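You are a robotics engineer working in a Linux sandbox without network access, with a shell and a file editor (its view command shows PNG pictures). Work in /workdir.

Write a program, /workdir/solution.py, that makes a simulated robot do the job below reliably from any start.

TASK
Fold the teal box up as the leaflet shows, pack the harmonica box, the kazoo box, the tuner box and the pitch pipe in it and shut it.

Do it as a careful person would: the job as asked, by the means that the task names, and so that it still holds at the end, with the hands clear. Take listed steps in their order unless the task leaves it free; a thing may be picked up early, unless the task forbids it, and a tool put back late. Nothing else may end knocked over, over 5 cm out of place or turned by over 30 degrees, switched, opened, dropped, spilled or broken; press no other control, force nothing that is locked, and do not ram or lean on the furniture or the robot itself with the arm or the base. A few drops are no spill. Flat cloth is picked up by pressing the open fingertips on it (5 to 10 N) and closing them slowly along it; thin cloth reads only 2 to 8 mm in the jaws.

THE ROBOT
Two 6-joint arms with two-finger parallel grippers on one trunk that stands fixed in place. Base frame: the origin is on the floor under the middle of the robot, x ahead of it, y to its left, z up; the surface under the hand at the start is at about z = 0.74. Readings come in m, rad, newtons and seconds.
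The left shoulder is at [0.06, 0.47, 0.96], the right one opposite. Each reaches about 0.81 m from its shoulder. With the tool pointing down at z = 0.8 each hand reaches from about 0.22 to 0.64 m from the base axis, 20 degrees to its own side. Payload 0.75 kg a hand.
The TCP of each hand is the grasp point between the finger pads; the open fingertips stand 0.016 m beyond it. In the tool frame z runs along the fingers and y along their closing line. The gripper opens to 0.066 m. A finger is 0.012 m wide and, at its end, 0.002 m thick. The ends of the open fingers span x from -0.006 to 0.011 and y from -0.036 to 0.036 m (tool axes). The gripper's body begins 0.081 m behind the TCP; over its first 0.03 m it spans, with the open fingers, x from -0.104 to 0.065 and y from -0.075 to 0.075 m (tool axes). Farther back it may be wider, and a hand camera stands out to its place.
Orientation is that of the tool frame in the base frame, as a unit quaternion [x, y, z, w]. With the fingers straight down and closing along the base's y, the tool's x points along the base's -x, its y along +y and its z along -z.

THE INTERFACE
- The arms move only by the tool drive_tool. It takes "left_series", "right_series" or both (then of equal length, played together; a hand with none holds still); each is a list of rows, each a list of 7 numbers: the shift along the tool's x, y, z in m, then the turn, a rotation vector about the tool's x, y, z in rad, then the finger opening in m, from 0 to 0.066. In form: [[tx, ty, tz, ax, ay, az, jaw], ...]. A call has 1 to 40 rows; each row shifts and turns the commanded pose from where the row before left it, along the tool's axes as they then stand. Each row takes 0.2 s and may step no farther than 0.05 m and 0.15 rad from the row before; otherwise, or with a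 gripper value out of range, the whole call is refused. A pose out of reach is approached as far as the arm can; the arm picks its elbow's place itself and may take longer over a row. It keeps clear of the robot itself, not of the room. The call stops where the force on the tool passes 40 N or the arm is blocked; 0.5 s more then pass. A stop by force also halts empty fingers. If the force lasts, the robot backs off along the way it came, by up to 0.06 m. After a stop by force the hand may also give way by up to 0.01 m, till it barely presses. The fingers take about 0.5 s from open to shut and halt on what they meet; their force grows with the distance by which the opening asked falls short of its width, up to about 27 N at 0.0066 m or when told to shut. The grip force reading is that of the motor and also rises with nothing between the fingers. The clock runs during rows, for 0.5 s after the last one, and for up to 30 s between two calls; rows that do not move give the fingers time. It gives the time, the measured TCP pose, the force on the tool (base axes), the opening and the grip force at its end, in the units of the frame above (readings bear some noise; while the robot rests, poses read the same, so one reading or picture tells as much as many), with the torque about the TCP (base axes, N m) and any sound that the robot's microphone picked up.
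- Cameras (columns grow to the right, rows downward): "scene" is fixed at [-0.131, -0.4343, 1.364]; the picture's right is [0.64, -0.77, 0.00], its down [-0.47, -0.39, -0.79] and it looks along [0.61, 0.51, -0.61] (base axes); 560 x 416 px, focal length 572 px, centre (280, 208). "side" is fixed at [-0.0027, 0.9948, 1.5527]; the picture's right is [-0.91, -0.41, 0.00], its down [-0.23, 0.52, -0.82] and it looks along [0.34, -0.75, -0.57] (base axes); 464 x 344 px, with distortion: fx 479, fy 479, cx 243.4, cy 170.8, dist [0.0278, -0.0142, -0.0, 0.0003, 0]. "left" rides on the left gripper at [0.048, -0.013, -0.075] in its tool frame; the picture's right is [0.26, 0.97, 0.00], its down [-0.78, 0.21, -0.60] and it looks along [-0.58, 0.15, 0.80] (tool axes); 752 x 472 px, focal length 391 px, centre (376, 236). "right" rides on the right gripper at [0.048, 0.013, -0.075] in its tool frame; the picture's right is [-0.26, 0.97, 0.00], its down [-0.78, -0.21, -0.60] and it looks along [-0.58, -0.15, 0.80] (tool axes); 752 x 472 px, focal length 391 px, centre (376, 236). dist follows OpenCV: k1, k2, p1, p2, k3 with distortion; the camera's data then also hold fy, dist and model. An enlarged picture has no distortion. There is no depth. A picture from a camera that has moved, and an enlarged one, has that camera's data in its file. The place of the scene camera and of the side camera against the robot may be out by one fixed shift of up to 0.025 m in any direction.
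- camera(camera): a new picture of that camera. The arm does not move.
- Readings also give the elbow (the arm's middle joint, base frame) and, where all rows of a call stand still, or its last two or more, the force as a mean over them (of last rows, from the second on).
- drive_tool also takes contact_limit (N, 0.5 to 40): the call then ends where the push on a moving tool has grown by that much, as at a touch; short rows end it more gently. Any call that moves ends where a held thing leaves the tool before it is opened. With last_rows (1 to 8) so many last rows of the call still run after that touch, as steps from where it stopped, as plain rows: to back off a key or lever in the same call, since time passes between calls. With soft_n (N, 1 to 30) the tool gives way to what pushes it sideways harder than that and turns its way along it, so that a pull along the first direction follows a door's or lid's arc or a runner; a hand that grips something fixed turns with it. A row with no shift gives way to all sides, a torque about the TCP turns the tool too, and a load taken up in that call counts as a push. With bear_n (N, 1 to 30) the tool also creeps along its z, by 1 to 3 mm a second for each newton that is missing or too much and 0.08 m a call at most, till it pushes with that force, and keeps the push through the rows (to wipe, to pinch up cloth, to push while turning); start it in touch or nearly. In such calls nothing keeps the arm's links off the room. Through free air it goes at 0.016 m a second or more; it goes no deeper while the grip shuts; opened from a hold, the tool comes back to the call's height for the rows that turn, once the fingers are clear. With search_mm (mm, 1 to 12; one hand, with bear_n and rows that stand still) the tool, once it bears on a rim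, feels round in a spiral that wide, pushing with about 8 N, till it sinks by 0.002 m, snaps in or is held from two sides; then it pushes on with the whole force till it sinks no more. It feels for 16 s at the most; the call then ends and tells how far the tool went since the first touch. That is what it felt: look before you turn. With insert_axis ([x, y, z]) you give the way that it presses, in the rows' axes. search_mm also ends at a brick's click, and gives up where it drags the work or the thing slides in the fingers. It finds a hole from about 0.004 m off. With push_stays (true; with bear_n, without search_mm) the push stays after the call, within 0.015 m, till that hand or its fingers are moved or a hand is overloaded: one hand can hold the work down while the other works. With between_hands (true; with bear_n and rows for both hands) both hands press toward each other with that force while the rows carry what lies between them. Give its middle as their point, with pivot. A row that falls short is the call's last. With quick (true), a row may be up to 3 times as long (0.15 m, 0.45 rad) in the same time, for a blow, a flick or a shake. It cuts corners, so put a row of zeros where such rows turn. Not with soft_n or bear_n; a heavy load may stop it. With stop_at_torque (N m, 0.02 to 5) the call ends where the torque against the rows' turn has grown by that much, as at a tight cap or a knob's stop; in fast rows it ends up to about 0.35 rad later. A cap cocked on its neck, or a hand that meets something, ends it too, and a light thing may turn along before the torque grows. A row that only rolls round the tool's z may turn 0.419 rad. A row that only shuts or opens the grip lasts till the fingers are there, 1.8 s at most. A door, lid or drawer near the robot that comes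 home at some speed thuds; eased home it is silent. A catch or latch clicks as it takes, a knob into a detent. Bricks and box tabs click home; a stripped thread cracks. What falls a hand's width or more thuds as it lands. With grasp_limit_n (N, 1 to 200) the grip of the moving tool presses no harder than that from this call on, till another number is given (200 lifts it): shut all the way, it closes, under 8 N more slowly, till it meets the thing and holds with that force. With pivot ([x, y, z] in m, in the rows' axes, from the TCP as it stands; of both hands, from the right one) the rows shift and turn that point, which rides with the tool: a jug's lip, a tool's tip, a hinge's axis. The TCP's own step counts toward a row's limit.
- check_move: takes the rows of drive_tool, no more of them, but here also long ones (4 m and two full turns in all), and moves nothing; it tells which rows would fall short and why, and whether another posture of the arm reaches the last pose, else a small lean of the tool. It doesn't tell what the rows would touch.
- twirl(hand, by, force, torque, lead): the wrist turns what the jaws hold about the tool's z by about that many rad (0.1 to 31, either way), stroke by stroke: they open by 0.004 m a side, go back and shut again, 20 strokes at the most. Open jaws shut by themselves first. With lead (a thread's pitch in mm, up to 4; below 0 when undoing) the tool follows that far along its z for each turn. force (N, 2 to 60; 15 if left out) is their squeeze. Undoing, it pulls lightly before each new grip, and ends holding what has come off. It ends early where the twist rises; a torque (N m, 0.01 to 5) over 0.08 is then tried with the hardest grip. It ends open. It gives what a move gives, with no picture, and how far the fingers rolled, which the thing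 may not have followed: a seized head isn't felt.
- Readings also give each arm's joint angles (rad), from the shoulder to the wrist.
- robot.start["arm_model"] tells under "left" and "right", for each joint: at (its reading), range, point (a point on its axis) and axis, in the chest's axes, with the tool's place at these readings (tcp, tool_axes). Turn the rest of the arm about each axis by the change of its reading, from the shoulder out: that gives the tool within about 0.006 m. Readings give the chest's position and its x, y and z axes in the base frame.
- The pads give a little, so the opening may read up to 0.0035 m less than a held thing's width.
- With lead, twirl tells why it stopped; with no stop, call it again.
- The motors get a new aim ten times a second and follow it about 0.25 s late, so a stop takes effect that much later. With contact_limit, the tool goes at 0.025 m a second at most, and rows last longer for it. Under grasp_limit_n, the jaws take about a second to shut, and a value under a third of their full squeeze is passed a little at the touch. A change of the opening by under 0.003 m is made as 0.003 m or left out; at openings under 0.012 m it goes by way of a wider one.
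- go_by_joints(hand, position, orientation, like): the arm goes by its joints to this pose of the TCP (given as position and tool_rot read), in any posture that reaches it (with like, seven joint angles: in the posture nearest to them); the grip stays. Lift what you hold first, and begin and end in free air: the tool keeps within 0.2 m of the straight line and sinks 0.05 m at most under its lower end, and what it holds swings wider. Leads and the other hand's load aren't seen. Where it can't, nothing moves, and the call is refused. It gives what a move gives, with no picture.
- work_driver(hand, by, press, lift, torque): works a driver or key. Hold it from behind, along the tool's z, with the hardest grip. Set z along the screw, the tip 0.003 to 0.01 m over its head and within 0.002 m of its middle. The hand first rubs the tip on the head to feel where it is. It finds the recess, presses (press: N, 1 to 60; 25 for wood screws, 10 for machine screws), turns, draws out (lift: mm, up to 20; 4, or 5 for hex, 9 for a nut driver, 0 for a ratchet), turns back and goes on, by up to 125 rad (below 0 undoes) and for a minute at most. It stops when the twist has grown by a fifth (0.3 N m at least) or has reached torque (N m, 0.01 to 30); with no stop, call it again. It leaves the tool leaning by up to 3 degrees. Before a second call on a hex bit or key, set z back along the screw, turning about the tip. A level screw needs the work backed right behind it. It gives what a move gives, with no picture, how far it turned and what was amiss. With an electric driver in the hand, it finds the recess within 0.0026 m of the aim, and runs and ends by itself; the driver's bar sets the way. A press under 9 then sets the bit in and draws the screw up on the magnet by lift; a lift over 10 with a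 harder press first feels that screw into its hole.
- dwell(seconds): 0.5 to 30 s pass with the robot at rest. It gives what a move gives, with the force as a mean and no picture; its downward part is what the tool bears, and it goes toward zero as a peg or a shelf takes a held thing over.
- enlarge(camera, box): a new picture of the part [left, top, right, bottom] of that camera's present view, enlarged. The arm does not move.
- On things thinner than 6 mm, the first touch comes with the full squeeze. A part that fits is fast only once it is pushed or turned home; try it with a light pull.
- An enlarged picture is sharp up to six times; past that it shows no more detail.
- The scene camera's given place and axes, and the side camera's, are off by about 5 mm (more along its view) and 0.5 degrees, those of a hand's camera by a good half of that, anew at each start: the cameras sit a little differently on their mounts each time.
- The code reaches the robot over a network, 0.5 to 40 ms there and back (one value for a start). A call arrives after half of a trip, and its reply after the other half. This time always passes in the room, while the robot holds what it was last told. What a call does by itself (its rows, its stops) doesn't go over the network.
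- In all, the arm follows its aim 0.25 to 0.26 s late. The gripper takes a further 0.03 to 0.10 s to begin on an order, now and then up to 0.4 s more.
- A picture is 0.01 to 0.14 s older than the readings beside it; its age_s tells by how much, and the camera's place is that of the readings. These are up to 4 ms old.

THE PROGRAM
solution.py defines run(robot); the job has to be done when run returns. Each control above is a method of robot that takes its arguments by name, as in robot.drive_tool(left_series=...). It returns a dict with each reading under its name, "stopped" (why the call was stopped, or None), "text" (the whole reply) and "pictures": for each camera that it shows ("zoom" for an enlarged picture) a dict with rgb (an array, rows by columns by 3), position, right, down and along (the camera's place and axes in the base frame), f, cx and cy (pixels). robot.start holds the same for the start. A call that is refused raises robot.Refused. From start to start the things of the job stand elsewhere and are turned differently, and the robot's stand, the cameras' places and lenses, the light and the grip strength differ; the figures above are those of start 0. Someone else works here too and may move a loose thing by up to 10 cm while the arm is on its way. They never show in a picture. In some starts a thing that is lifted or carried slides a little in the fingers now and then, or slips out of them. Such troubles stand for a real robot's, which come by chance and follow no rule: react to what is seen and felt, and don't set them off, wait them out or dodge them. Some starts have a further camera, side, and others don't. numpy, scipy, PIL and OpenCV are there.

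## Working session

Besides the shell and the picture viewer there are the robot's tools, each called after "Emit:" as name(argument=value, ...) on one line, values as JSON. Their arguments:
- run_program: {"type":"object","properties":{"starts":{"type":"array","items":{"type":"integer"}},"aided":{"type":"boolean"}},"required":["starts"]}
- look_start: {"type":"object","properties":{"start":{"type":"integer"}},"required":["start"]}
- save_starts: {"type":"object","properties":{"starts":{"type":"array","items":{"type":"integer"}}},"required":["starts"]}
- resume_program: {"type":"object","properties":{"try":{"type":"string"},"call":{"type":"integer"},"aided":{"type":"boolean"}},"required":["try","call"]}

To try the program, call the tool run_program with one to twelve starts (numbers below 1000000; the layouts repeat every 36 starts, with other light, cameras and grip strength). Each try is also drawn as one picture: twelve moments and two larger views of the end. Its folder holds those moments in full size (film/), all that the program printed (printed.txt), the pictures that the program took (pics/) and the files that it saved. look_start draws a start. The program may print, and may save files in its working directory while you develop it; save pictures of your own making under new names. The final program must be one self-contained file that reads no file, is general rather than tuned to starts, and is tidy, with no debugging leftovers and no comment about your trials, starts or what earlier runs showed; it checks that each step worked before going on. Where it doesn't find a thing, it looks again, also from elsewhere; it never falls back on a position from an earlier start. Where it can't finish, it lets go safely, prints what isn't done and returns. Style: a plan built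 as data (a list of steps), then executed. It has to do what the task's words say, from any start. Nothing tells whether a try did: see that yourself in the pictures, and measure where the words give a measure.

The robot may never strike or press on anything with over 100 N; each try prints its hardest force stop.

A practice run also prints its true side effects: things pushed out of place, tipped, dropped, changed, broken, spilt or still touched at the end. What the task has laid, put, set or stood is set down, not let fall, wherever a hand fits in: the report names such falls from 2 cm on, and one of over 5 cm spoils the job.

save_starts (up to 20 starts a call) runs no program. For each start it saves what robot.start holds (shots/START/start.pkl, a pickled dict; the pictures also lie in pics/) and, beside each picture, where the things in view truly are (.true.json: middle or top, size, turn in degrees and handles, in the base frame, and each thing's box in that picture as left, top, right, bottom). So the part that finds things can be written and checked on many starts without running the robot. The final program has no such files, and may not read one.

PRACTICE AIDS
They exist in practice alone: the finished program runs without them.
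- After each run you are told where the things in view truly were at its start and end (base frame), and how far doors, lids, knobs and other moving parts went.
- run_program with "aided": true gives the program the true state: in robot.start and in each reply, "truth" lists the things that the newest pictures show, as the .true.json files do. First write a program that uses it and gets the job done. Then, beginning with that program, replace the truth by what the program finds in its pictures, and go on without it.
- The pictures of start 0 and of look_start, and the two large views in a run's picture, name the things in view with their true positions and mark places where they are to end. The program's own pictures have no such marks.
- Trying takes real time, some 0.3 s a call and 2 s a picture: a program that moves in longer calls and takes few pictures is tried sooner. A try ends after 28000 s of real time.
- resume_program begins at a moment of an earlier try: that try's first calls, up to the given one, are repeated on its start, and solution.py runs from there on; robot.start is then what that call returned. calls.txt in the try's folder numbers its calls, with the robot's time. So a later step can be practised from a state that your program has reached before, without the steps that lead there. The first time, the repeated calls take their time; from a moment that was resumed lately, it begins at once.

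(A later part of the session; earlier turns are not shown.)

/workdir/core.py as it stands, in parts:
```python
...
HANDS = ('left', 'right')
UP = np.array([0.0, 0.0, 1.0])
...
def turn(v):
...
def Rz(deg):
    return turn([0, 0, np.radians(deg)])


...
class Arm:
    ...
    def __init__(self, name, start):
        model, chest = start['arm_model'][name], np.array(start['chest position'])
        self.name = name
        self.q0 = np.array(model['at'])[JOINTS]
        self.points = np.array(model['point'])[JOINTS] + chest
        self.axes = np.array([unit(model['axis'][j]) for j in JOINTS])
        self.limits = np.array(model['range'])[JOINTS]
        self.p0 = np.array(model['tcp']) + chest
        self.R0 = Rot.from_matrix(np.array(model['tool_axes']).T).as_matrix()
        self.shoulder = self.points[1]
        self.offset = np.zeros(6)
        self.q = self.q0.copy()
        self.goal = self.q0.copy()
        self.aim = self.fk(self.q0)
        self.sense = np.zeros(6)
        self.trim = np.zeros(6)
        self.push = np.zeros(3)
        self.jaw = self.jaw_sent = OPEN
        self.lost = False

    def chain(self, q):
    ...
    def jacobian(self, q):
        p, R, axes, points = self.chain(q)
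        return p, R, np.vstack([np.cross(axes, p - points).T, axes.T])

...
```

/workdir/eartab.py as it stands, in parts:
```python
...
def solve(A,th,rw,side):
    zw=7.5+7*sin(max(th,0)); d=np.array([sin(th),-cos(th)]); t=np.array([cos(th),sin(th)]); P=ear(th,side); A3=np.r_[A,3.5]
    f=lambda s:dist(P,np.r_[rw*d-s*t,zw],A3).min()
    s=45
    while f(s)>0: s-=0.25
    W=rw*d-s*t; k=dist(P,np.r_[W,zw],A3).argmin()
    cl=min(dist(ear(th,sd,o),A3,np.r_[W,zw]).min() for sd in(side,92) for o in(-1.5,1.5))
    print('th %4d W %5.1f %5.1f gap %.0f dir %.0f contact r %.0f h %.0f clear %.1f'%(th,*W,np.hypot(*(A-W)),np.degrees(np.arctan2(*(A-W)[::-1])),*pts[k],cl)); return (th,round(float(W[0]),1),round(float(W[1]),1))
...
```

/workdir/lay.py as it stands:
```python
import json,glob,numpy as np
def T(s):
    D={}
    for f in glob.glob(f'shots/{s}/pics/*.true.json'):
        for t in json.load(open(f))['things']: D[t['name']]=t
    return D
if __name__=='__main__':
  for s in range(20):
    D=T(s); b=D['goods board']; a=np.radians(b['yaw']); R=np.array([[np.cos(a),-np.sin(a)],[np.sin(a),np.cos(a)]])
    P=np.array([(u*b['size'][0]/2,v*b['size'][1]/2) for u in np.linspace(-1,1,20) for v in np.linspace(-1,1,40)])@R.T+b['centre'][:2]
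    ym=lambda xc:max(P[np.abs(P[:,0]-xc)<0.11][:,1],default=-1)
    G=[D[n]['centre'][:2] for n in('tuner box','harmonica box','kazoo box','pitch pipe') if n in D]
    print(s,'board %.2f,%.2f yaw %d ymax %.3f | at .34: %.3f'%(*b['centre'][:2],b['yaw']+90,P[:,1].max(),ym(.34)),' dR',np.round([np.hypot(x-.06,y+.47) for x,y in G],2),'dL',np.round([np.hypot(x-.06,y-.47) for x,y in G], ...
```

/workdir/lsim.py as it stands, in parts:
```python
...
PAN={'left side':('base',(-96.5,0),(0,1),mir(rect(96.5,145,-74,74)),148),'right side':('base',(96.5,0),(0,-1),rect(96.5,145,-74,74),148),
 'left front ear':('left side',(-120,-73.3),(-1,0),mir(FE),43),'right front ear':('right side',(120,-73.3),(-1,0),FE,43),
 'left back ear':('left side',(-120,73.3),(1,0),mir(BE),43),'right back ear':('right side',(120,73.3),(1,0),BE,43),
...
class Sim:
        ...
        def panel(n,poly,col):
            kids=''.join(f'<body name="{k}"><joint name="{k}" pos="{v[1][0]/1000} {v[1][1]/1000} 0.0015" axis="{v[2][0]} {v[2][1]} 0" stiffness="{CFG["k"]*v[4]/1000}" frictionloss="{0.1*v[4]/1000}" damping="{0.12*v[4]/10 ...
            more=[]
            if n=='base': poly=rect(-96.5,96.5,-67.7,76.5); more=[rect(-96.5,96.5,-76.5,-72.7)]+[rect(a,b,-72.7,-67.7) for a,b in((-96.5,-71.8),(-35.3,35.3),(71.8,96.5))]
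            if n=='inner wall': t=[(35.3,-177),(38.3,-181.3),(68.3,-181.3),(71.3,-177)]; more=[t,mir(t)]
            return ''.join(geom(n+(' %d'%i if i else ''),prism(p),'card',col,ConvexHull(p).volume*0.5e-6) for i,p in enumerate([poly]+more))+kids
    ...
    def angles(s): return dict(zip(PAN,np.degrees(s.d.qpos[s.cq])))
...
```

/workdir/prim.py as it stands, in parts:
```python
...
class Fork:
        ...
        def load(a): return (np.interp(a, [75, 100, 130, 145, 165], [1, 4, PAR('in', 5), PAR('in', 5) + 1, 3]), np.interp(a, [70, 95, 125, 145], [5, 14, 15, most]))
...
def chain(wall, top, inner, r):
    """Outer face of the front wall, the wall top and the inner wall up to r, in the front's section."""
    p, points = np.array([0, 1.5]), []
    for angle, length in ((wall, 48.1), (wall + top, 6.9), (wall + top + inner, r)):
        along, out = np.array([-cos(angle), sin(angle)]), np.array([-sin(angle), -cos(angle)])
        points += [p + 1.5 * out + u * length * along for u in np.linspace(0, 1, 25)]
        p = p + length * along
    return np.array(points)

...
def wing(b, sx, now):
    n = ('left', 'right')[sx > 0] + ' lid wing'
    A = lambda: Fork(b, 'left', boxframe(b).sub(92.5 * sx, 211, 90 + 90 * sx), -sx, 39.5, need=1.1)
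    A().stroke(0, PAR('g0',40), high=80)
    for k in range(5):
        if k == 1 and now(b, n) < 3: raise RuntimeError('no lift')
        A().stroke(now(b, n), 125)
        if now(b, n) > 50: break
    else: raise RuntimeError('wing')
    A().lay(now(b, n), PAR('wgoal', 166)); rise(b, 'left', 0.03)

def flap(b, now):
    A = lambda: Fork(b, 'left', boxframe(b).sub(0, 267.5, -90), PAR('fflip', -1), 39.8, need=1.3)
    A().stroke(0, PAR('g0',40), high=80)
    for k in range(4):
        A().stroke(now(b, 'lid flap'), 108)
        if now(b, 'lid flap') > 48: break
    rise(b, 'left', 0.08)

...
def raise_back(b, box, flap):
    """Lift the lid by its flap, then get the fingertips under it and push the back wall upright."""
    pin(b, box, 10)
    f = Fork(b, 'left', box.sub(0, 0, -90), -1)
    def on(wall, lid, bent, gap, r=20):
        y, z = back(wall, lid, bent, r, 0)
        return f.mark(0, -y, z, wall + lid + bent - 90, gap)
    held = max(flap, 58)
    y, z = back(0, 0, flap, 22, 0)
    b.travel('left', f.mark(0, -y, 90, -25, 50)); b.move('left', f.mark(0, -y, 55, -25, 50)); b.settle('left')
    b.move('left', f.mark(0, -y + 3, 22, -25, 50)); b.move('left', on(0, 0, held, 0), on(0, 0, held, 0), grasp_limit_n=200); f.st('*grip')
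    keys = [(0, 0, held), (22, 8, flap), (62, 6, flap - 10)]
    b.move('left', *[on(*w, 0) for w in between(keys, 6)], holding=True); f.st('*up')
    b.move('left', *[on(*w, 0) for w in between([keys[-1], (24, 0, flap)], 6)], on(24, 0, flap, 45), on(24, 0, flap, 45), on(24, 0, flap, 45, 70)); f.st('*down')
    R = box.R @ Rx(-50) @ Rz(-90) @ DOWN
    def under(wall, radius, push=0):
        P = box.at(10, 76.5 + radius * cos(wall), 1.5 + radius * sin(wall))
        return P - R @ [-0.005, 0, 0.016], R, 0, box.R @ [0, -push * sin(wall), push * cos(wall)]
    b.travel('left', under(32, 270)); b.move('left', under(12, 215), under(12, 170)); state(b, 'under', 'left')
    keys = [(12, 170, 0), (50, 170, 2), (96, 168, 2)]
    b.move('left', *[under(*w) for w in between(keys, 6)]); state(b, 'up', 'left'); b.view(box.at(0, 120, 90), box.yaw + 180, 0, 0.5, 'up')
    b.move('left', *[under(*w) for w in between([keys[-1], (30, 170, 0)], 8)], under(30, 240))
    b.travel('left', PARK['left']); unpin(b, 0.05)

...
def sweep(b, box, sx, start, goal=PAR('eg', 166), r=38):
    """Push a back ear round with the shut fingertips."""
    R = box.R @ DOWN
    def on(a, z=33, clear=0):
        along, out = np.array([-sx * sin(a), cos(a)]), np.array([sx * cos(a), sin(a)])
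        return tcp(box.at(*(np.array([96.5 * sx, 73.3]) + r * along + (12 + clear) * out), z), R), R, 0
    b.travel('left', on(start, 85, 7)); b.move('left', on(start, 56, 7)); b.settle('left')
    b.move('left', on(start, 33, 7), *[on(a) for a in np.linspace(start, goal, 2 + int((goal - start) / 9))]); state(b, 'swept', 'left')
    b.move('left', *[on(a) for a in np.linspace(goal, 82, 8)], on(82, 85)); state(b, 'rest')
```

```bash
cd /workdir && cat > see.py <<'EOF'
import cv2
from scipy.spatial import ConvexHull

TABLE = 0.74


def rectangle(x0, x1, y0, y1):
    return [(x0, y0), (x1, y0), (x1, y1), (x0, y1)]


def mirrored(outline):
    return [(-x, y) for x, y in outline[::-1]]


def blank():
    """The panels of the blank: parent, a point of the crease, its axis and convex outlines (mm, in the flat)."""
    tab = [(38.3, -181.3), (68.3, -181.3), (71.3, -178.3), (35.3, -178.3)]
    panels = {
        'floor': (None, (0, 0), (1, 0), [rectangle(-96.5, 96.5, -76.5, 76.5)]),
        'front wall': ('floor', (0, -76.5), (-1, 0), [rectangle(-98.5, 98.5, -124.6, -76.5)]),
        'wall top': ('front wall', (0, -124.6), (-1, 0), [rectangle(-94, 94, -131.5, -124.6)]),
        'inner wall': ('wall top', (0, -131.5), (-1, 0),
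                       [[(-91, -178.3), (91, -178.3), (94, -131.5), (-94, -131.5)], tab, mirrored(tab)]),
        'back wall': ('floor', (0, 76.5), (1, 0), [rectangle(-96.7, 96.7, 76.5, 124.5)]),
        'lid': ('back wall', (0, 124.5), (1, 0), [rectangle(-93, 93, 124.5, 267.5)]),
        'lid flap': ('lid', (0, 267.5), (1, 0), [[(-87.3, 267.5), (87.3, 267.5), (75.5, 307.3), (-75.5, 307.3)]])}
    for side, sx in (('left ', -1), ('right ', 1)):
        on = mirrored if sx < 0 else list
        panels[side + 'side'] = ('floor', (96.5 * sx, 0), (0, -sx), [on(rectangle(96.5, 145, -74, 74))])
        panels[side + 'front ear'] = (side + 'side', (0, -73.3), (-1, 0),
                                      [on([(100.3, -133.2), (132.7, -133.2), (143, -113.3), (143, -73.3), (100.3, -73.3)])])
        panels[side + 'back ear'] = (side + 'side', (0, 73.3), (1, 0),
                                     [on([(100.3, 73.3), (143, 73.3), (143, 108.2), (132.7, 128.2), (100.3, 128.2)])])
        panels[side + 'lid wing'] = ('lid', (92.5 * sx, 0), (0, -sx),
                                     [on([(93, 131), (100, 133.5), (108, 138.5), (115.5, 146), (123, 157), (132, 176),
                                          (132, 245.5), (93, 261)])])
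    return panels


PANELS = blank()
CREASES = list(PANELS)[1:]


class Piece:
    """A convex piece of card: its bounding planes and points along its outline, in the flat."""

    def __init__(self, panel, outline):
        self.panel = panel
        corners = np.array(outline, float) / 1000
        sides = np.roll(corners, -1, 0) - corners
        lengths = np.linalg.norm(sides, axis=1)
        out = np.c_[sides[:, 1] / lengths, -sides[:, 0] / lengths, 0 * lengths]
        self.corners = np.array([(x, y, z) for x, y in corners for z in (0, 0.003)])
        self.normals = np.vstack([out, UP, -UP])
        self.levels = np.r_[(out[:, :2] * corners).sum(1), 0.003, 0]
        self.beyond = np.c_[corners + sides / 2, 0.0015 + 0 * lengths] + 0.001 * out
        self.cut = np.zeros(len(self.normals), bool)
        spots = [(i, s) for i, length in enumerate(lengths) for s in np.linspace(0.003, length - 0.003, int(length / 0.005))]
        self.edge = np.array([i for i, s in spots], int)
        self.points = np.array([np.r_[corners[i] + sides[i] * s / lengths[i], 0] for i, s in spots]).reshape(-1, 3)

    def holds(self, points):
        return (points @ self.normals.T < self.levels).all(1)


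PIECES = [Piece(name, outline) for name, panel in PANELS.items() for outline in panel[3]]
for _piece in PIECES:
    _piece.cut[:-2] = ~np.any([other.holds(_piece.beyond) for other in PIECES], 0)


def unfold(place, angles):
    """Pose of every panel, and the twists of the creases, for a place (x, y, yaw) and crease angles."""
    poses, twists = {'floor': (turn(place[2] * UP), np.r_[place[:2], TABLE])}, []
    for name, angle in zip(CREASES, angles):
        parent, point, axis, _ = PANELS[name]
        (R, t), point, axis = poses[parent], np.r_[point, 1.5] / 1000, np.r_[axis, 0.0]
        r = turn(axis * angle)
        poses[name] = R @ r, t + R @ (point - r @ point)
        twists.append(twist(R @ axis, R @ point + t))
    return poses, np.array(twists)


def twist(axis, point):
    return np.r_[np.cross(point, axis), axis]


def hangs_on(name):
    return [] if name == 'floor' else [CREASES.index(name)] + hangs_on(PANELS[name][0])


def first_hit(eye, rays, poses):
    """For each ray the piece that it meets first (-1 for none) and the plane by which it enters."""
    near, which, plane = np.full(len(rays), np.inf), np.full(len(rays), -1), np.zeros(len(rays), int)
    for k, piece in enumerate(PIECES):
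        R, t = poses[piece.panel]
        rate = rays @ R @ piece.normals.T + 1e-12
        s = (piece.levels - piece.normals @ (R.T @ (eye - t))) / rate
        entry = np.where(rate < 0, s, -np.inf)
        hit = (entry.max(1) < np.where(rate > 0, s, np.inf).min(1)) & (entry.max(1) > 0) & (entry.max(1) < near)
        near[hit], which[hit], plane[hit] = entry.max(1)[hit], k, entry.argmax(1)[hit]
    return which, plane


FINGER = np.array([(x, y, z) for xs, ys, z in (((-4, 8), (-0.5, 3), 17.5), ((-27, 31), (3, 32), -50)) for x in xs for y in ys]) / 1000


class View:
    """A picture with even colours, and the place from which it was taken."""

    def __init__(self, picture, gain):
        self.rgb = cv2.GaussianBlur(picture['rgb'].astype(np.float32) * gain, (0, 0), 0.7)
        self.f, self.centre = picture['f'], np.array([picture['cx'], picture['cy']]) - 0.5
        self.eye = np.array(picture['position'], float)
        self.R = Rot.from_matrix(np.column_stack([picture['right'], picture['down'], picture['along']])).as_matrix()
        self.open = np.ones(self.rgb.shape[:2], np.float32)

    def ride(self, p, R, gap):
        """Note how the camera sits on the tool, and blank out the fingers."""
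        self.mount = R.T @ (self.eye - p), R.T @ self.R
        for sign in (1, -1):
            finger = ((FINGER + [0, gap / 2, 0]) * [1, sign, 1]) @ R.T + p
            outline = cv2.convexHull(self.pixels(finger)[0].astype(np.int32))
            cv2.fillConvexPoly(self.open, outline, 0)
            cv2.polylines(self.open, [outline], True, 0, 25)

    def pixels(self, points):
        local = (points - self.eye) @ self.R
        depth = np.maximum(local[..., 2], 0.004)
        return local[..., :2] / depth[..., None] * self.f + self.centre, depth

    def rays(self, pixels):
        return np.c_[(pixels - self.centre) / self.f, np.ones(len(pixels))] @ self.R.T

    def read(self, image, pixels):
        return cv2.remap(image, pixels.astype(np.float32), None, cv2.INTER_LINEAR)

    def teal(self):
        """How much teal there is, and its share of the colour."""
        red, green, blue = cv2.split(self.rgb)
        amount = np.minimum(green, 1.15 * blue) - red - 2 * np.maximum(blue - 1.15 * green, 0)
        return amount, amount / (green + 14)

    def outline(self, poses):
        """Points of the box where teal should give way to something else in this picture."""
        rows = []
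        for k, piece in enumerate(PIECES):
            R, t = poses[piece.panel]
            points = (piece.points + 0.003 * UP * ((self.eye - t) @ R[:, 2] > 0.0015)) @ R.T + t
            rows.append(np.c_[points, piece.normals[piece.edge] @ R.T, np.cross(UP, piece.normals[piece.edge]) @ R.T,
                              np.full(len(points), k), piece.edge])
        rows = np.vstack(rows)
        points, piece, edge = rows[:, :3], rows[:, 9].astype(int), rows[:, 10].astype(int)
        at, depth = self.pixels(points)
        normal = (self.pixels(points + 1e-4 * rows[:, 6:9])[0] - at) @ [[0, 1], [-1, 0]]
        normal /= np.linalg.norm(normal, axis=1)[:, None] + 1e-12
        normal *= np.sign(((self.pixels(points + 1e-4 * rows[:, 3:6])[0] - at) * normal).sum(1))[:, None]
        keep = (depth > 0.05) & (self.read(self.open, at[None] + 4 * normal * [[[1]], [[-1]]]).min(0) > 0.99)
        points, piece, edge, at, depth, normal = (a[keep] for a in (points, piece, edge, at, depth, normal))
        inside, face = first_hit(self.eye, self.rays(at - 3 * normal), poses)
        keep = (inside == piece) & np.array([f >= len(PIECES[k].cut) - 2 for k, f in zip(inside, face)], bool)
        for step in (0.7, 2.5):
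            outside, face = first_hit(self.eye, self.rays(at + step * normal), poses)
            keep &= np.array([k < 0 or PIECES[k].cut[f] for k, f in zip(outside, face)], bool)
        return tuple(a[keep] for a in (points, piece, edge, at, depth, normal))

    def crossings(self, at, normal, reach):
        """Up to four places along each normal, nearest first, where teal ends."""
        steps = np.arange(-reach - 4, reach + 4.5, 0.5)
        line = at[:, None] + steps[:, None] * normal[:, None]
        amount, share, seen = (self.read(image, line) for image in (*self.teal_maps, self.open))
        teal = share > 0.22
        i, k = np.nonzero(teal[:, 3:-12] & teal[:, 7:-8] & ~teal[:, 8:-7] & (seen[:, :-15] > 0.99) & (seen[:, 15:] > 0.99))
        near = amount[i[:, None], k[:, None] + np.arange(2, 13)]
        high, low = near[:, :4].max(1, initial=0), np.maximum(near[:, 6:].min(1, initial=255), -10)
        near = np.minimum.accumulate(np.where(np.arange(11) < near[:, :4].argmax(1)[:, None], high[:, None], near), 1)
        level = (high + low)[:, None] / 2
        where = steps[k + 2] + 0.5 * np.clip((near[:, :-1] - level) / (near[:, :-1] - near[:, 1:] + 1e-6), 0, 1).sum(1)
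        found = np.full((len(at), 4), 1e3)
        count = np.zeros(len(at), int)
        for j in np.argsort(np.abs(where)):
            if count[i[j]] < 4 and high[j] - low[j] > 12:
                found[i[j], count[i[j]]] = where[j]
                count[i[j]] += 1
        return found


def match(views, solids, score, middle, radius, yaws, cell):
    """Where near a middle, and how turned, convex solids best cover the pixels of a score; gives shift, turn and merit."""
    size = max(np.linalg.norm((solid - middle)[:, :2], axis=1).max() for solid in solids) + 0.02
    size += max((solid[:, 2] - middle[2]).max() for solid in solids)
    half, n = int(size / cell), int(radius / cell)
    grid = np.arange(-half - n, half + n + 1) * cell
    plane = middle + np.stack(np.broadcast_arrays(grid[None], grid[:, None], 0), -1)
    total, area = np.zeros((len(yaws), 2 * n + 1, 2 * n + 1)), 0
    for view in views:
        flat = view.read(score(view) * view.open, view.pixels(plane)[0])
        for k, yaw in enumerate(yaws):
            shape = np.zeros((2 * half + 1,) * 2, np.uint8)
            for solid in solids:
                rays = (solid - middle) @ Rz(yaw).T + middle - view.eye
                spots = view.eye + rays * ((middle[2] - view.eye[2]) / np.minimum(rays[:, 2], -0.01))[:, None]
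                cv2.fillConvexPoly(shape, cv2.convexHull(np.int32(16 * (half + (spots - middle)[:, :2] / cell))), 1, shift=4)
            rim = cv2.dilate(shape, np.ones((7, 7))) - shape
            total[k] += cv2.matchTemplate(flat, np.float32(shape) - 0.5 * np.float32(rim), cv2.TM_CCORR)
        area += shape.sum()
    k, row, column = np.unravel_index(total.argmax(), total.shape)
    return cell * np.array([column - n, row - n, 0]), yaws[k], total.max() / area


def teal_score(view):
    return np.clip((view.teal()[1] - 0.15) * 10, -0.3, 1)


class Belief:
    """What is known of both arms' errors, of the box's place and of its creases, with the uncertainty of it all."""
    ARM = {'left': slice(0, 12), 'right': slice(12, 24)}
    PLACE, ANGLES, SLACK = slice(24, 27), slice(27, 41), slice(41, 47)

    def __init__(self):
        self.x = np.zeros(47)
        arm = [0.012] * 3 + [0.04] * 3 + [0.003] * 3 + [0.005] * 3
        self.P = np.diag(np.r_[arm, arm, 0.03, 0.03, 0.1, [0.002] * 14, [0.0005] * 3, [0.0015] * 3] ** 2)

    def loosen(self, index, spread):
        self.P[index, index] += np.square(spread)

    def solids(self, x):
        poses = unfold(x[self.PLACE], x[self.ANGLES])[0]
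        return [piece.corners @ poses[piece.panel][0].T + poses[piece.panel][1] for piece in PIECES]

    def place_camera(self, view, arm, x):
        """Set the view's camera by the state x; gives the twists by which the state moves it."""
        own, slack = x[self.ARM[arm.name]], x[self.SLACK]
        p, R, axes, points = arm.chain(view.joints + own[:6])
        view.eye = p + R @ (view.mount[0] + own[6:9] + slack[:3])
        view.R = R @ turn(own[9:] + slack[3:]) @ view.mount[1]
        loose = [np.r_[axis, 0, 0, 0] for axis in R.T] + [twist(axis, view.eye) for axis in R.T]
        twists = np.zeros((47, 6))
        twists[self.ARM[arm.name]] = [twist(*joint) for joint in zip(axes, points)] + loose
        twists[self.SLACK] = loose
        return twists

    def compare(self, view, arm, x, reach):
        """Offsets of the picture's edges from the box's outline, their spread, and how the state changes them."""
        twists = -self.place_camera(view, arm, x)
        poses, twists[self.ANGLES] = unfold(x[self.PLACE], x[self.ANGLES])
        twists[self.PLACE] = [np.eye(6)[0], np.eye(6)[1], twist(UP, poses['floor'][1])]
        points, piece, edge, at, depth, normal = view.outline(poses)
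        pull = np.c_[normal * view.f, -(normal * (at - view.centre)).sum(1)] / depth[:, None] @ view.R.T
        J = np.c_[pull, np.cross(points, pull)] @ twists.T
        J[:, self.ANGLES] *= MOVED_BY[piece]
        line = piece * 20 + edge
        noise = np.hypot(0.5, 0.0003 * view.f / depth)
        return view.crossings(at, normal, reach), J, noise, np.sqrt(1 + np.bincount(line)[line] / 3), piece, at

    def fit(self, view, arm, x, widest):
        """Refine x on the picture; gives the state, its covariance, and which outline points found their edge."""
        prior = np.linalg.inv(self.P)
        for width in [w for w in (24, 12, 6, 3) if w < widest] + [1.5, 1.2]:
            found, J, noise, shared, piece, at = self.compare(view, arm, x, 3 * width + 2)
            scale = np.maximum(np.minimum(width, np.sqrt(((J @ self.P) * J).sum(1))), 1.3 * noise)
            step, information = np.zeros(47), prior
            for _ in range(6):
                offset = np.take_along_axis(found, np.abs(found - (J @ step)[:, None]).argmin(1)[:, None], 1)[:, 0]
                miss = np.abs(offset - J @ step) / scale
                weight = (miss < 4) / (1 + miss ** 2) ** 2 / (np.maximum(noise, scale / 3) * shared) ** 2
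                information = prior + J.T @ (J * weight[:, None])
                step = np.linalg.solve(information, J.T @ (weight * offset) + prior @ (self.x - x))
            x = x + step
        return x, np.linalg.inv(information), np.abs(offset - J @ step) < 2.5 * noise, piece, at


MOVED_BY = np.array([np.isin(np.arange(14), hangs_on(piece.panel)) for piece in PIECES])


def even_gain(rgb):
    """Gains that make the grey table top grey."""
    pixels = rgb.reshape(-1, 3)[::7].astype(np.float32)
    pixels = pixels[(pixels.min(1) > 0.72 * pixels.max(1)) & (pixels.max(1) > 70) & (pixels.max(1) < 245)]
    grey = np.median(pixels / pixels.mean(1)[:, None], 0)
    return np.float32(1 / grey)
EOF
cat > t1.py <<'EOF'
import pickle,sys,time,glob
exec(open('core.py').read()); exec(open('see.py').read())
from lay import T
np.set_printoptions(linewidth=200,suppress=True,precision=1)
def views(st):
    V={}
    for k,p in st['pictures'].items():
        v=View(p,even_gain(p['rgb']))
        if k in HANDS: v.ride(np.array(st[k+'_position']),Rot.from_quat(st[k+'_tool_rot']).as_matrix(),st[k+'_finger_gap'])
        V[k]=v
    return V
if __name__=='__main__':
  for s in range(20):
    st=pickle.load(open(f'shots/{s}/start.pkl','rb')); V=views(st); B=Belief(); B.x[24:27]=[0.44,0.18,0]; t=time.time()
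    tr=T(s)['teal box']; out=[]
    for use in (V.values(),[V[k] for k in V if k!='side']):
        d,yaw,m=match(use,B.solids(B.x),teal_score,np.array([0.44,0.18,0.743]),0.25,np.arange(-75,76,4),0.006)
        out+=[(np.array([0.44,0.18])+d[:2]-tr['centre'][:2])*1000,yaw-tr['yaw'],round(m,2)]
    print(s,*out,'%.2fs'%(time.time()-t),[np.round(even_gain(p['rgb'])*100) for p in st['pictures'].values()][:2])
    if s==2:
        cv2.imwrite('tmp/m.png',np.hstack([(V[k].rgb*(0.6+0.4*V[k].open[...,None])+80*(1-V[k].open[...,None])*[1,0,0])[...,::-1] for k in HANDS]))
EOF
OMP_NUM_THREADS=1 python3 t1.py
```

```text
0 [2. 8.] 0.0 0.63 [ 8. 26.] 0.0 0.53 0.59s [array([ 94.,  99., 109.], dtype=float32), array([ 98.,  97., 105.], dtype=float32)]
1 [-13.  17.] -2.0 0.68 [-7. 11.] -2.0 0.58 0.57s [array([ 98., 100., 102.], dtype=float32), array([ 97.,  98., 106.], dtype=float32)]
2 [5. 2.] 2.0 0.56 [11. -4.] 2.0 0.62 0.56s [array([ 98.,  98., 104.], dtype=float32), array([ 96.,  99., 106.], dtype=float32)]
3 [  1. -16.] -2.0 0.67 [  1. -16.] -2.0 0.58 0.63s [array([102.,  97., 101.], dtype=float32), array([ 99.,  98., 104.], dtype=float32)]
4 [11. 11.] 1.0 0.63 [11.  5.] 1.0 0.56 0.67s [array([ 98.,  99., 102.], dtype=float32), array([ 94.,  98., 108.], dtype=float32)]
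5 [ 9. -2.] 0.0 0.58 [ 9. -2.] 0.0 0.49 0.67s [array([ 94.,  98., 110.], dtype=float32), array([ 95.,  98., 108.], dtype=float32)]
6 [-7. -9.] 0.0 0.63 [ -7. -15.] 0.0 0.61 0.63s [array([ 94.,  99., 109.], dtype=float32), array([ 94.,  98., 109.], dtype=float32)]
7 [15. -2.] 1.0 0.58 [21. 16.] 1.0 0.47 0.62s [array([ 91., 100., 110.], dtype=float32), array([ 93.,  99., 110.], dtype=float32)]
8 [-1. -3.] -1.0 0.56 [-7. -3.] -1.0 0.43 0.61s [array([ 98.,  98., 105.], dtype=float32), array([ 96.,  98., 107.], dtype=float32)]
9 [ 9. 10.] 2.0 0.58 [ 3. 10.] -2.0 0.53 0.58s [array([ 98.,  99., 103.], dtype=float32), array([ 94.,  99., 109.], dtype=float32)]
10 [  8. -10.] 0.0 0.61 [  2. -28.] 0.0 0.51 0.60s [array([104.,  97.,  99.], dtype=float32), array([ 95.,  98., 108.], dtype=float32)]
11 [-13. -12.] -1.0 0.62 [-13. -18.] -1.0 0.54 0.65s [array([ 98.,  98., 104.], dtype=float32), array([ 94.,  98., 109.], dtype=float32)]
12 [8. 1.] 1.0 0.63 [14.  1.] 1.0 0.52 0.61s [array([ 96.,  98., 107.], dtype=float32), array([ 93.,  99., 109.], dtype=float32)]
13 [5. 5.] 1.0 0.67 [11.  5.] 1.0 0.57 0.75s [array([ 97.,  99., 104.], dtype=float32), array([101.,  97., 101.], dtype=float32)]
14 [ 18. -12.] -1.0 0.67 [  6. -12.] -1.0 0.56 0.73s [array([ 99.,  98., 103.], dtype=float32), array([ 97.,  98., 105.], dtype=float32)]
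15 [  3. -14.] 1.0 0.63 [ 9. -2.] 1.0 0.51 0.63s [array([ 97.,  98., 105.], dtype=float32), array([ 97.,  98., 107.], dtype=float32)]
16 [-8. 25.] 2.0 0.62 [-8. 19.] 2.0 0.51 0.61s [array([ 97.,  98., 105.], dtype=float32), array([100.,  98., 101.], dtype=float32)]
17 [-14.   6.] 2.0 0.55 [-14.   0.] -2.0 0.42 0.59s [array([ 96.,  99., 105.], dtype=float32), array([ 95.,  98., 107.], dtype=float32)]
18 [ 9. -4.] -2.0 0.54 [15. -4.] -2.0 0.52 0.53s [array([ 92., 100., 110.], dtype=float32), array([ 95.,  98., 108.], dtype=float32)]
19 [ 4. 13.] -1.0 0.62 [ 4. 19.] -1.0 0.5 0.65s [array([ 97.,  98., 106.], dtype=float32), array([ 94.,  99., 108.], dtype=float32)][ WARN:0@2.071] global loadsave.cpp:1063 imwrite_ Unsupported depth image for selected encoder is fallbacked to CV_8U.
```

View /workdir/tmp/m.png

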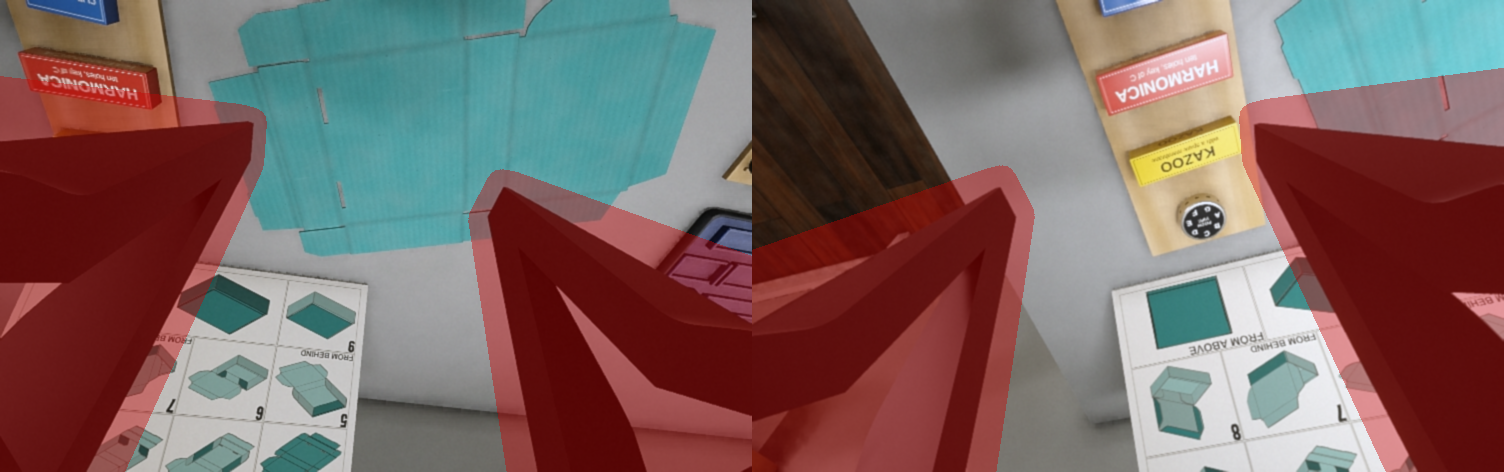

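```bash
cd /workdir && sed -i 's/((-27, 31), (3, 32), -50)/((-25, 24), (4, 30), -50)/' see.py && cat > t2.py <<'EOF'
from t1 import *
def overlay(v,at,good):
    im=np.ascontiguousarray(np.clip(v.rgb,0,255).astype(np.uint8)[...,::-1])
    for (u,w),g in zip(at,good): cv2.circle(im,(int(round(u)),int(round(w))),2,(0,255,0) if g else (0,0,255),-1)
    return im
if __name__=='__main__':
    d,s=sys.argv[1],int(sys.argv[2])
    st=pickle.load(open(f'shots/{s}/start.pkl','rb')); V=views(st); B=Belief(); B.x[24:27]=[0.44,0.18,0]
    sh,yaw,m=match(V.values(),B.solids(B.x),teal_score,np.array([0.44,0.18,0.743]),0.25,np.arange(-75,76,4),0.006)
    B.x[24:27]+=[*sh[:2],np.radians(yaw)]; arms={h:Arm(h,st) for h in HANDS}; tr=T(s)['teal box']
    rec=[r for r in pickle.load(open(d+'/rec.pkl','rb')) if 'cam' in r]
    files=sorted(f for f in glob.glob(d+'/pics/*.png') if '/000_' not in f); ims=[]
    for r,f in zip(rec,files):
        h=r['cam']
        if h not in HANDS: continue
        t=time.time(); pic=dict(r['pic'],rgb=cv2.imread(f)[...,::-1]); rd=r['read']; arm=arms[h]
        v=View(pic,even_gain(st['pictures'][h]['rgb'])); v.ride(np.array(rd[h+'_position']),Rot.from_quat(rd[h+'_tool_rot']).as_matrix(),rd[h+'_finger_gap'])
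        v.joints=np.array(rd[h+'_joint angles'])[JOINTS]; v.teal_maps=v.teal()
        x,P,good,piece,at=B.fit(v,arm,B.x.copy(),30)
        chi=(x-B.x)@np.linalg.solve(B.P,x-B.x)
        if good.mean()>0.6:
            B.x,B.P=x,P; B.x[41:]=0; B.P[41:]=0; B.P[:,41:]=0; B.P[41:,41:]=Belief().P[41:,41:]
        # sd of tip relative to box
        Jq=arm.jacobian(v.joints)[2][:3]; G=np.zeros((3,47)); G[:,B.ARM[h].start:B.ARM[h].start+6]=Jq; G[:2,24:26]=-np.eye(2)
        print(h[0],len(good),'%.2f'%good.mean(),'chi %.0f'%chi,'box',(x[24:26]-tr['centre'][:2])*1000,'%.1f'%(np.degrees(x[26])-tr['yaw']),'dq',x[B.ARM[h]]*1000,'sd',np.sqrt(np.diag(G@P@G.T))*1000,'%.2fs'%(time.time()-t))
        ims.append(overlay(v,at,good))
    k=[int(a) for a in sys.argv[3:]] or [0,1,2,3]
    cv2.imwrite('tmp/m.png',np.vstack([np.hstack([ims[k[i]],ims[k[i+1]]]) for i in (0,2)]))
EOF
OMP_NUM_THREADS=1 python3 t2.py runs/006_start2 2
```

```text
l 104 0.96 chi 0 box [4.7 5.4] 2.3 dq [  0.2   0.5   0.9  -8.   19.1 -12.7   0.1   0.1  -0.2   0.2   0.2   0.2] sd [4.  3.7 2.7] 0.18s
l 103 0.98 chi 1 box [4.2 4.6] 1.9 dq [  0.    0.1   0.8  -8.9  16.1 -18.    0.2   0.   -0.2   0.2   0.2   0.3] sd [3.9 3.6 2.6] 0.17s
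l 97 0.79 chi 2 box [ 4.3 -0.8] -0.5 dq [ -0.8  -0.2   0.6 -14.6  -8.6 -51.2   1.1   0.    0.3   2.8   2.7   0.8] sd [1.7 1.7 2.5] 0.16s
l 162 0.99 chi 4 box [ 3.4 -3.6] -0.7 dq [ -1.4   2.1  -2.   -9.4 -12.6 -59.1   0.5   0.4  -0.4   0.3   4.4   0.9] sd [1.3 1.8 2. ] 0.19s
l 161 0.99 chi 3 box [ 3.7 -4.5] -0.7 dq [ -1.6   4.   -4.4  -8.5 -12.8 -61.4   0.6   0.7  -0.4   0.4   3.8   0.9] sd [1.2 1.6 1.9] 0.18s
l 116 0.96 chi 5 box [ 2.7 -2.5] -0.6 dq [ -1.1  -2.2   2.3  -7.7 -11.8 -58.7   0.7   0.4   0.2   0.2   3.6   0.8] sd [0.8 0.8 1.3] 0.17s
l 113 0.82 chi 1 box [ 2.8 -2.5] -0.7 dq [ -1.1  -3.2   3.   -7.7 -12.  -60.    0.7   0.5   0.5   0.1   3.7   0.9] sd [0.7 1.4 1.2] 0.15s
l 118 0.81 chi 1 box [ 2.8 -2.6] -0.7 dq [ -1.1  -2.4   2.2  -7.7 -11.8 -59.3   0.7   0.4   0.3   0.2   3.6   0.8] sd [0.7 1.5 1.2] 0.15s
l 114 0.98 chi 3 box [ 1.4 -2.2] -0.4 dq [ -0.4  -1.2   5.2  -7.2 -13.7 -52.4   1.    0.1  -1.2   0.2   3.8   0.8] sd [1.3 1.2 0.5] 0.17s
l 107 0.99 chi 1 box [ 1.3 -2.1] -0.3 dq [ -0.2  -1.4   5.8  -7.2 -13.7 -51.5   1.    0.1  -1.3   0.2   3.8   0.8] sd [0.5 1.2 0.6] 0.18s
l 106 0.99 chi 4 box [ 1.4 -1.9] -0.3 dq [ -0.5  -1.7   5.3  -6.7 -12.8 -51.    1.1  -0.1  -1.1   0.2   3.6   0.7] sd [0.4 1.2 0.6] 0.17s
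l 139 0.87 chi 3 box [ 1.2 -1.1] -0.2 dq [ -1.   -3.5   8.1  -6.6 -13.6 -50.4   1.1  -0.1  -1.1  -0.3   3.8   0.7] sd [0.4 0.8 0.7] 0.17s
l 104 0.99 chi 10 box [0.2 0. ] -0.0 dq [ -1.6  -5.4  11.7  -5.1 -14.5 -47.9   1.4  -0.3  -1.5  -1.1   3.4   0.7] sd [1.1 0.8 0.6] 0.16s
l 113 0.96 chi 5 box [-0.3  0.3] -0.0 dq [ -1.5  -6.4  13.1  -4.4 -14.4 -47.4   1.5  -0.4  -1.6  -1.4   3.    0.7] sd [1.2 0.8 0.6] 0.16s
l 123 0.97 chi 6 box [-1.   0.4] -0.0 dq [ -0.8  -7.2  14.8  -3.8 -14.8 -46.6   1.6  -0.6  -1.8  -1.4   2.9   0.8] sd [1.1 0.4 0.5] 0.17s
l 116 1.00 chi 3 box [-0.6  0.4] 0.0 dq [ -1.5  -6.2  13.4  -3.5 -14.2 -46.4   1.5  -0.6  -1.9  -1.5   2.9   0.8] sd [1.7 0.4 0.4] 0.18s
l 114 1.00 chi 4 box [-0.4  0.2] 0.0 dq [ -1.8  -5.4  12.   -3.5 -13.9 -46.7   1.5  -0.6  -1.9  -1.5   3.    0.7] sd [1.7 0.4 0.3] 0.18s
l 73 0.97 chi 8 box [-0.4 -0.4] -0.0 dq [ -1.4  -4.4  10.1  -3.3 -13.5 -47.2   1.3  -0.7  -2.   -1.5   3.1   0.8] sd [0.8 0.7 0.3] 0.13s
l 111 0.83 chi 8 box [-0.5 -0.2] -0.0 dq [ -1.8  -5.2  10.8  -2.8 -13.5 -48.4   1.4  -0.6  -1.9  -1.3   3.2   0.9] sd [0.9 0.4 0.4] 0.16s
l 109 0.83 chi 2 box [-0.6 -0.1] -0.1 dq [ -1.8  -5.3  11.1  -2.7 -13.7 -49.2   1.4  -0.6  -2.   -1.1   3.3   0.9] sd [0.9 0.4 0.4] 0.15s
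l 108 0.81 chi 0 box [-0.6 -0.2] -0.1 dq [ -1.7  -5.3  11.1  -2.7 -13.6 -49.2   1.3  -0.6  -1.9  -1.1   3.3   0.9] sd [0.3 0.6 0.4] 0.15s
r 182 0.94 chi 5 box [1.  1.5] 0.2 dq [-12.2  -6.1   2.2  50.8 -13.9 -11.4   2.3   1.5  -1.1   0.6  -2.4  -0.3] sd [2.6 2.6 2.8] 0.20s
r 181 0.94 chi 0 box [1.1 1.5] 0.2 dq [-12.3  -5.7   2.2  51.1 -14.6 -12.2   2.4   1.5  -1.1   0.6  -2.5  -0.3] sd [2.6 2.6 2.7] 0.20s
r 199 0.98 chi 5 box [1.6 1.9] 0.3 dq [-13.5  -6.5   2.3  48.6 -10.  -12.8   1.9  -0.1  -0.9   2.1  -5.   -0.2] sd [1.  1.6 2.4] 0.26s
r 177 1.00 chi 2 box [1.8 2.2] 0.3 dq [-13.5  -4.2   0.3  50.3  -9.  -14.5   2.1  -0.5  -1.6   3.   -4.1  -0.2] sd [0.6 1.1 1.3] 0.22s
r 177 0.99 chi 2 box [2.  2.4] 0.3 dq [-14.4  -3.5  -1.7  51.4  -7.2 -16.5   1.8  -0.4  -1.6   3.5  -4.   -0.2] sd [0.6 1.  1.2] 0.23s
r 145 0.93 chi 3 box [2.1 2.4] 0.3 dq [-14.9  -2.3  -2.   53.3  -7.3 -18.6   1.8  -0.6  -1.9   4.8  -3.3  -0.2] sd [0.5 0.9 1.1] 0.20s
r 162 0.97 chi 2 box [1.8 2.1] 0.3 dq [-15.7  -5.5   2.8  54.5  -8.8 -20.2   1.3  -0.8  -1.5   5.   -2.7  -0.2] sd [0.5 0.6 0.8] 0.21s
r 150 0.97 chi 1 box [1.8 2. ] 0.3 dq [-15.7  -6.4   3.3  54.2  -8.6 -19.8   1.3  -0.8  -1.2   4.6  -2.7  -0.2] sd [0.5 0.5 0.7] 0.20s
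r 150 0.86 chi 2 box [1.7 1.9] 0.3 dq [-15.8  -7.3   4.2  54.1  -8.6 -19.6   1.3  -0.8  -1.1   4.7  -2.7  -0.3] sd [0.4 0.5 0.6] 0.20s
r 133 0.97 chi 7 box [1.6 1.8] 0.3 dq [-16.5  -8.2   4.6  54.   -9.  -19.8   1.1  -0.3  -0.9   3.8  -2.1  -0.4] sd [0.3 0.5 0.5] 0.19s
r 137 0.96 chi 3 box [1.4 1.6] 0.3 dq [-16.3  -9.    5.8  54.1  -9.7 -19.1   1.2  -0.3  -0.9   3.6  -1.7  -0.4] sd [0.3 0.4 0.5] 0.19s
r 199 0.93 chi 2 box [1.4 1.6] 0.3 dq [-16.3  -8.9   5.7  54.5  -9.5 -19.2   1.2  -0.3  -0.8   4.   -2.   -0.4] sd [0.3 0.4 0.6] 0.21s
r 186 0.99 chi 2 box [1.4 1.6] 0.2 dq [-16.2  -9.5   6.4  54.5 -10.  -18.8   1.2  -0.2  -0.7   4.2  -1.6  -0.4] sd [0.3 0.4 0.5] 0.21s
r 183 1.00 chi 1 box [1.3 1.6] 0.2 dq [-16.1  -9.9   6.8  54.6 -10.5 -18.6   1.2  -0.2  -0.7   4.2  -1.4  -0.4] sd [0.3 0.4 0.5] 0.21s
r 138 0.86 chi 4 box [1.2 1.5] 0.2 dq [-15.9 -10.1   7.3  54.3 -11.3 -17.7   1.2  -0.   -0.9   3.6  -0.9  -0.5] sd [0.3 0.4 0.4] 0.19s
```

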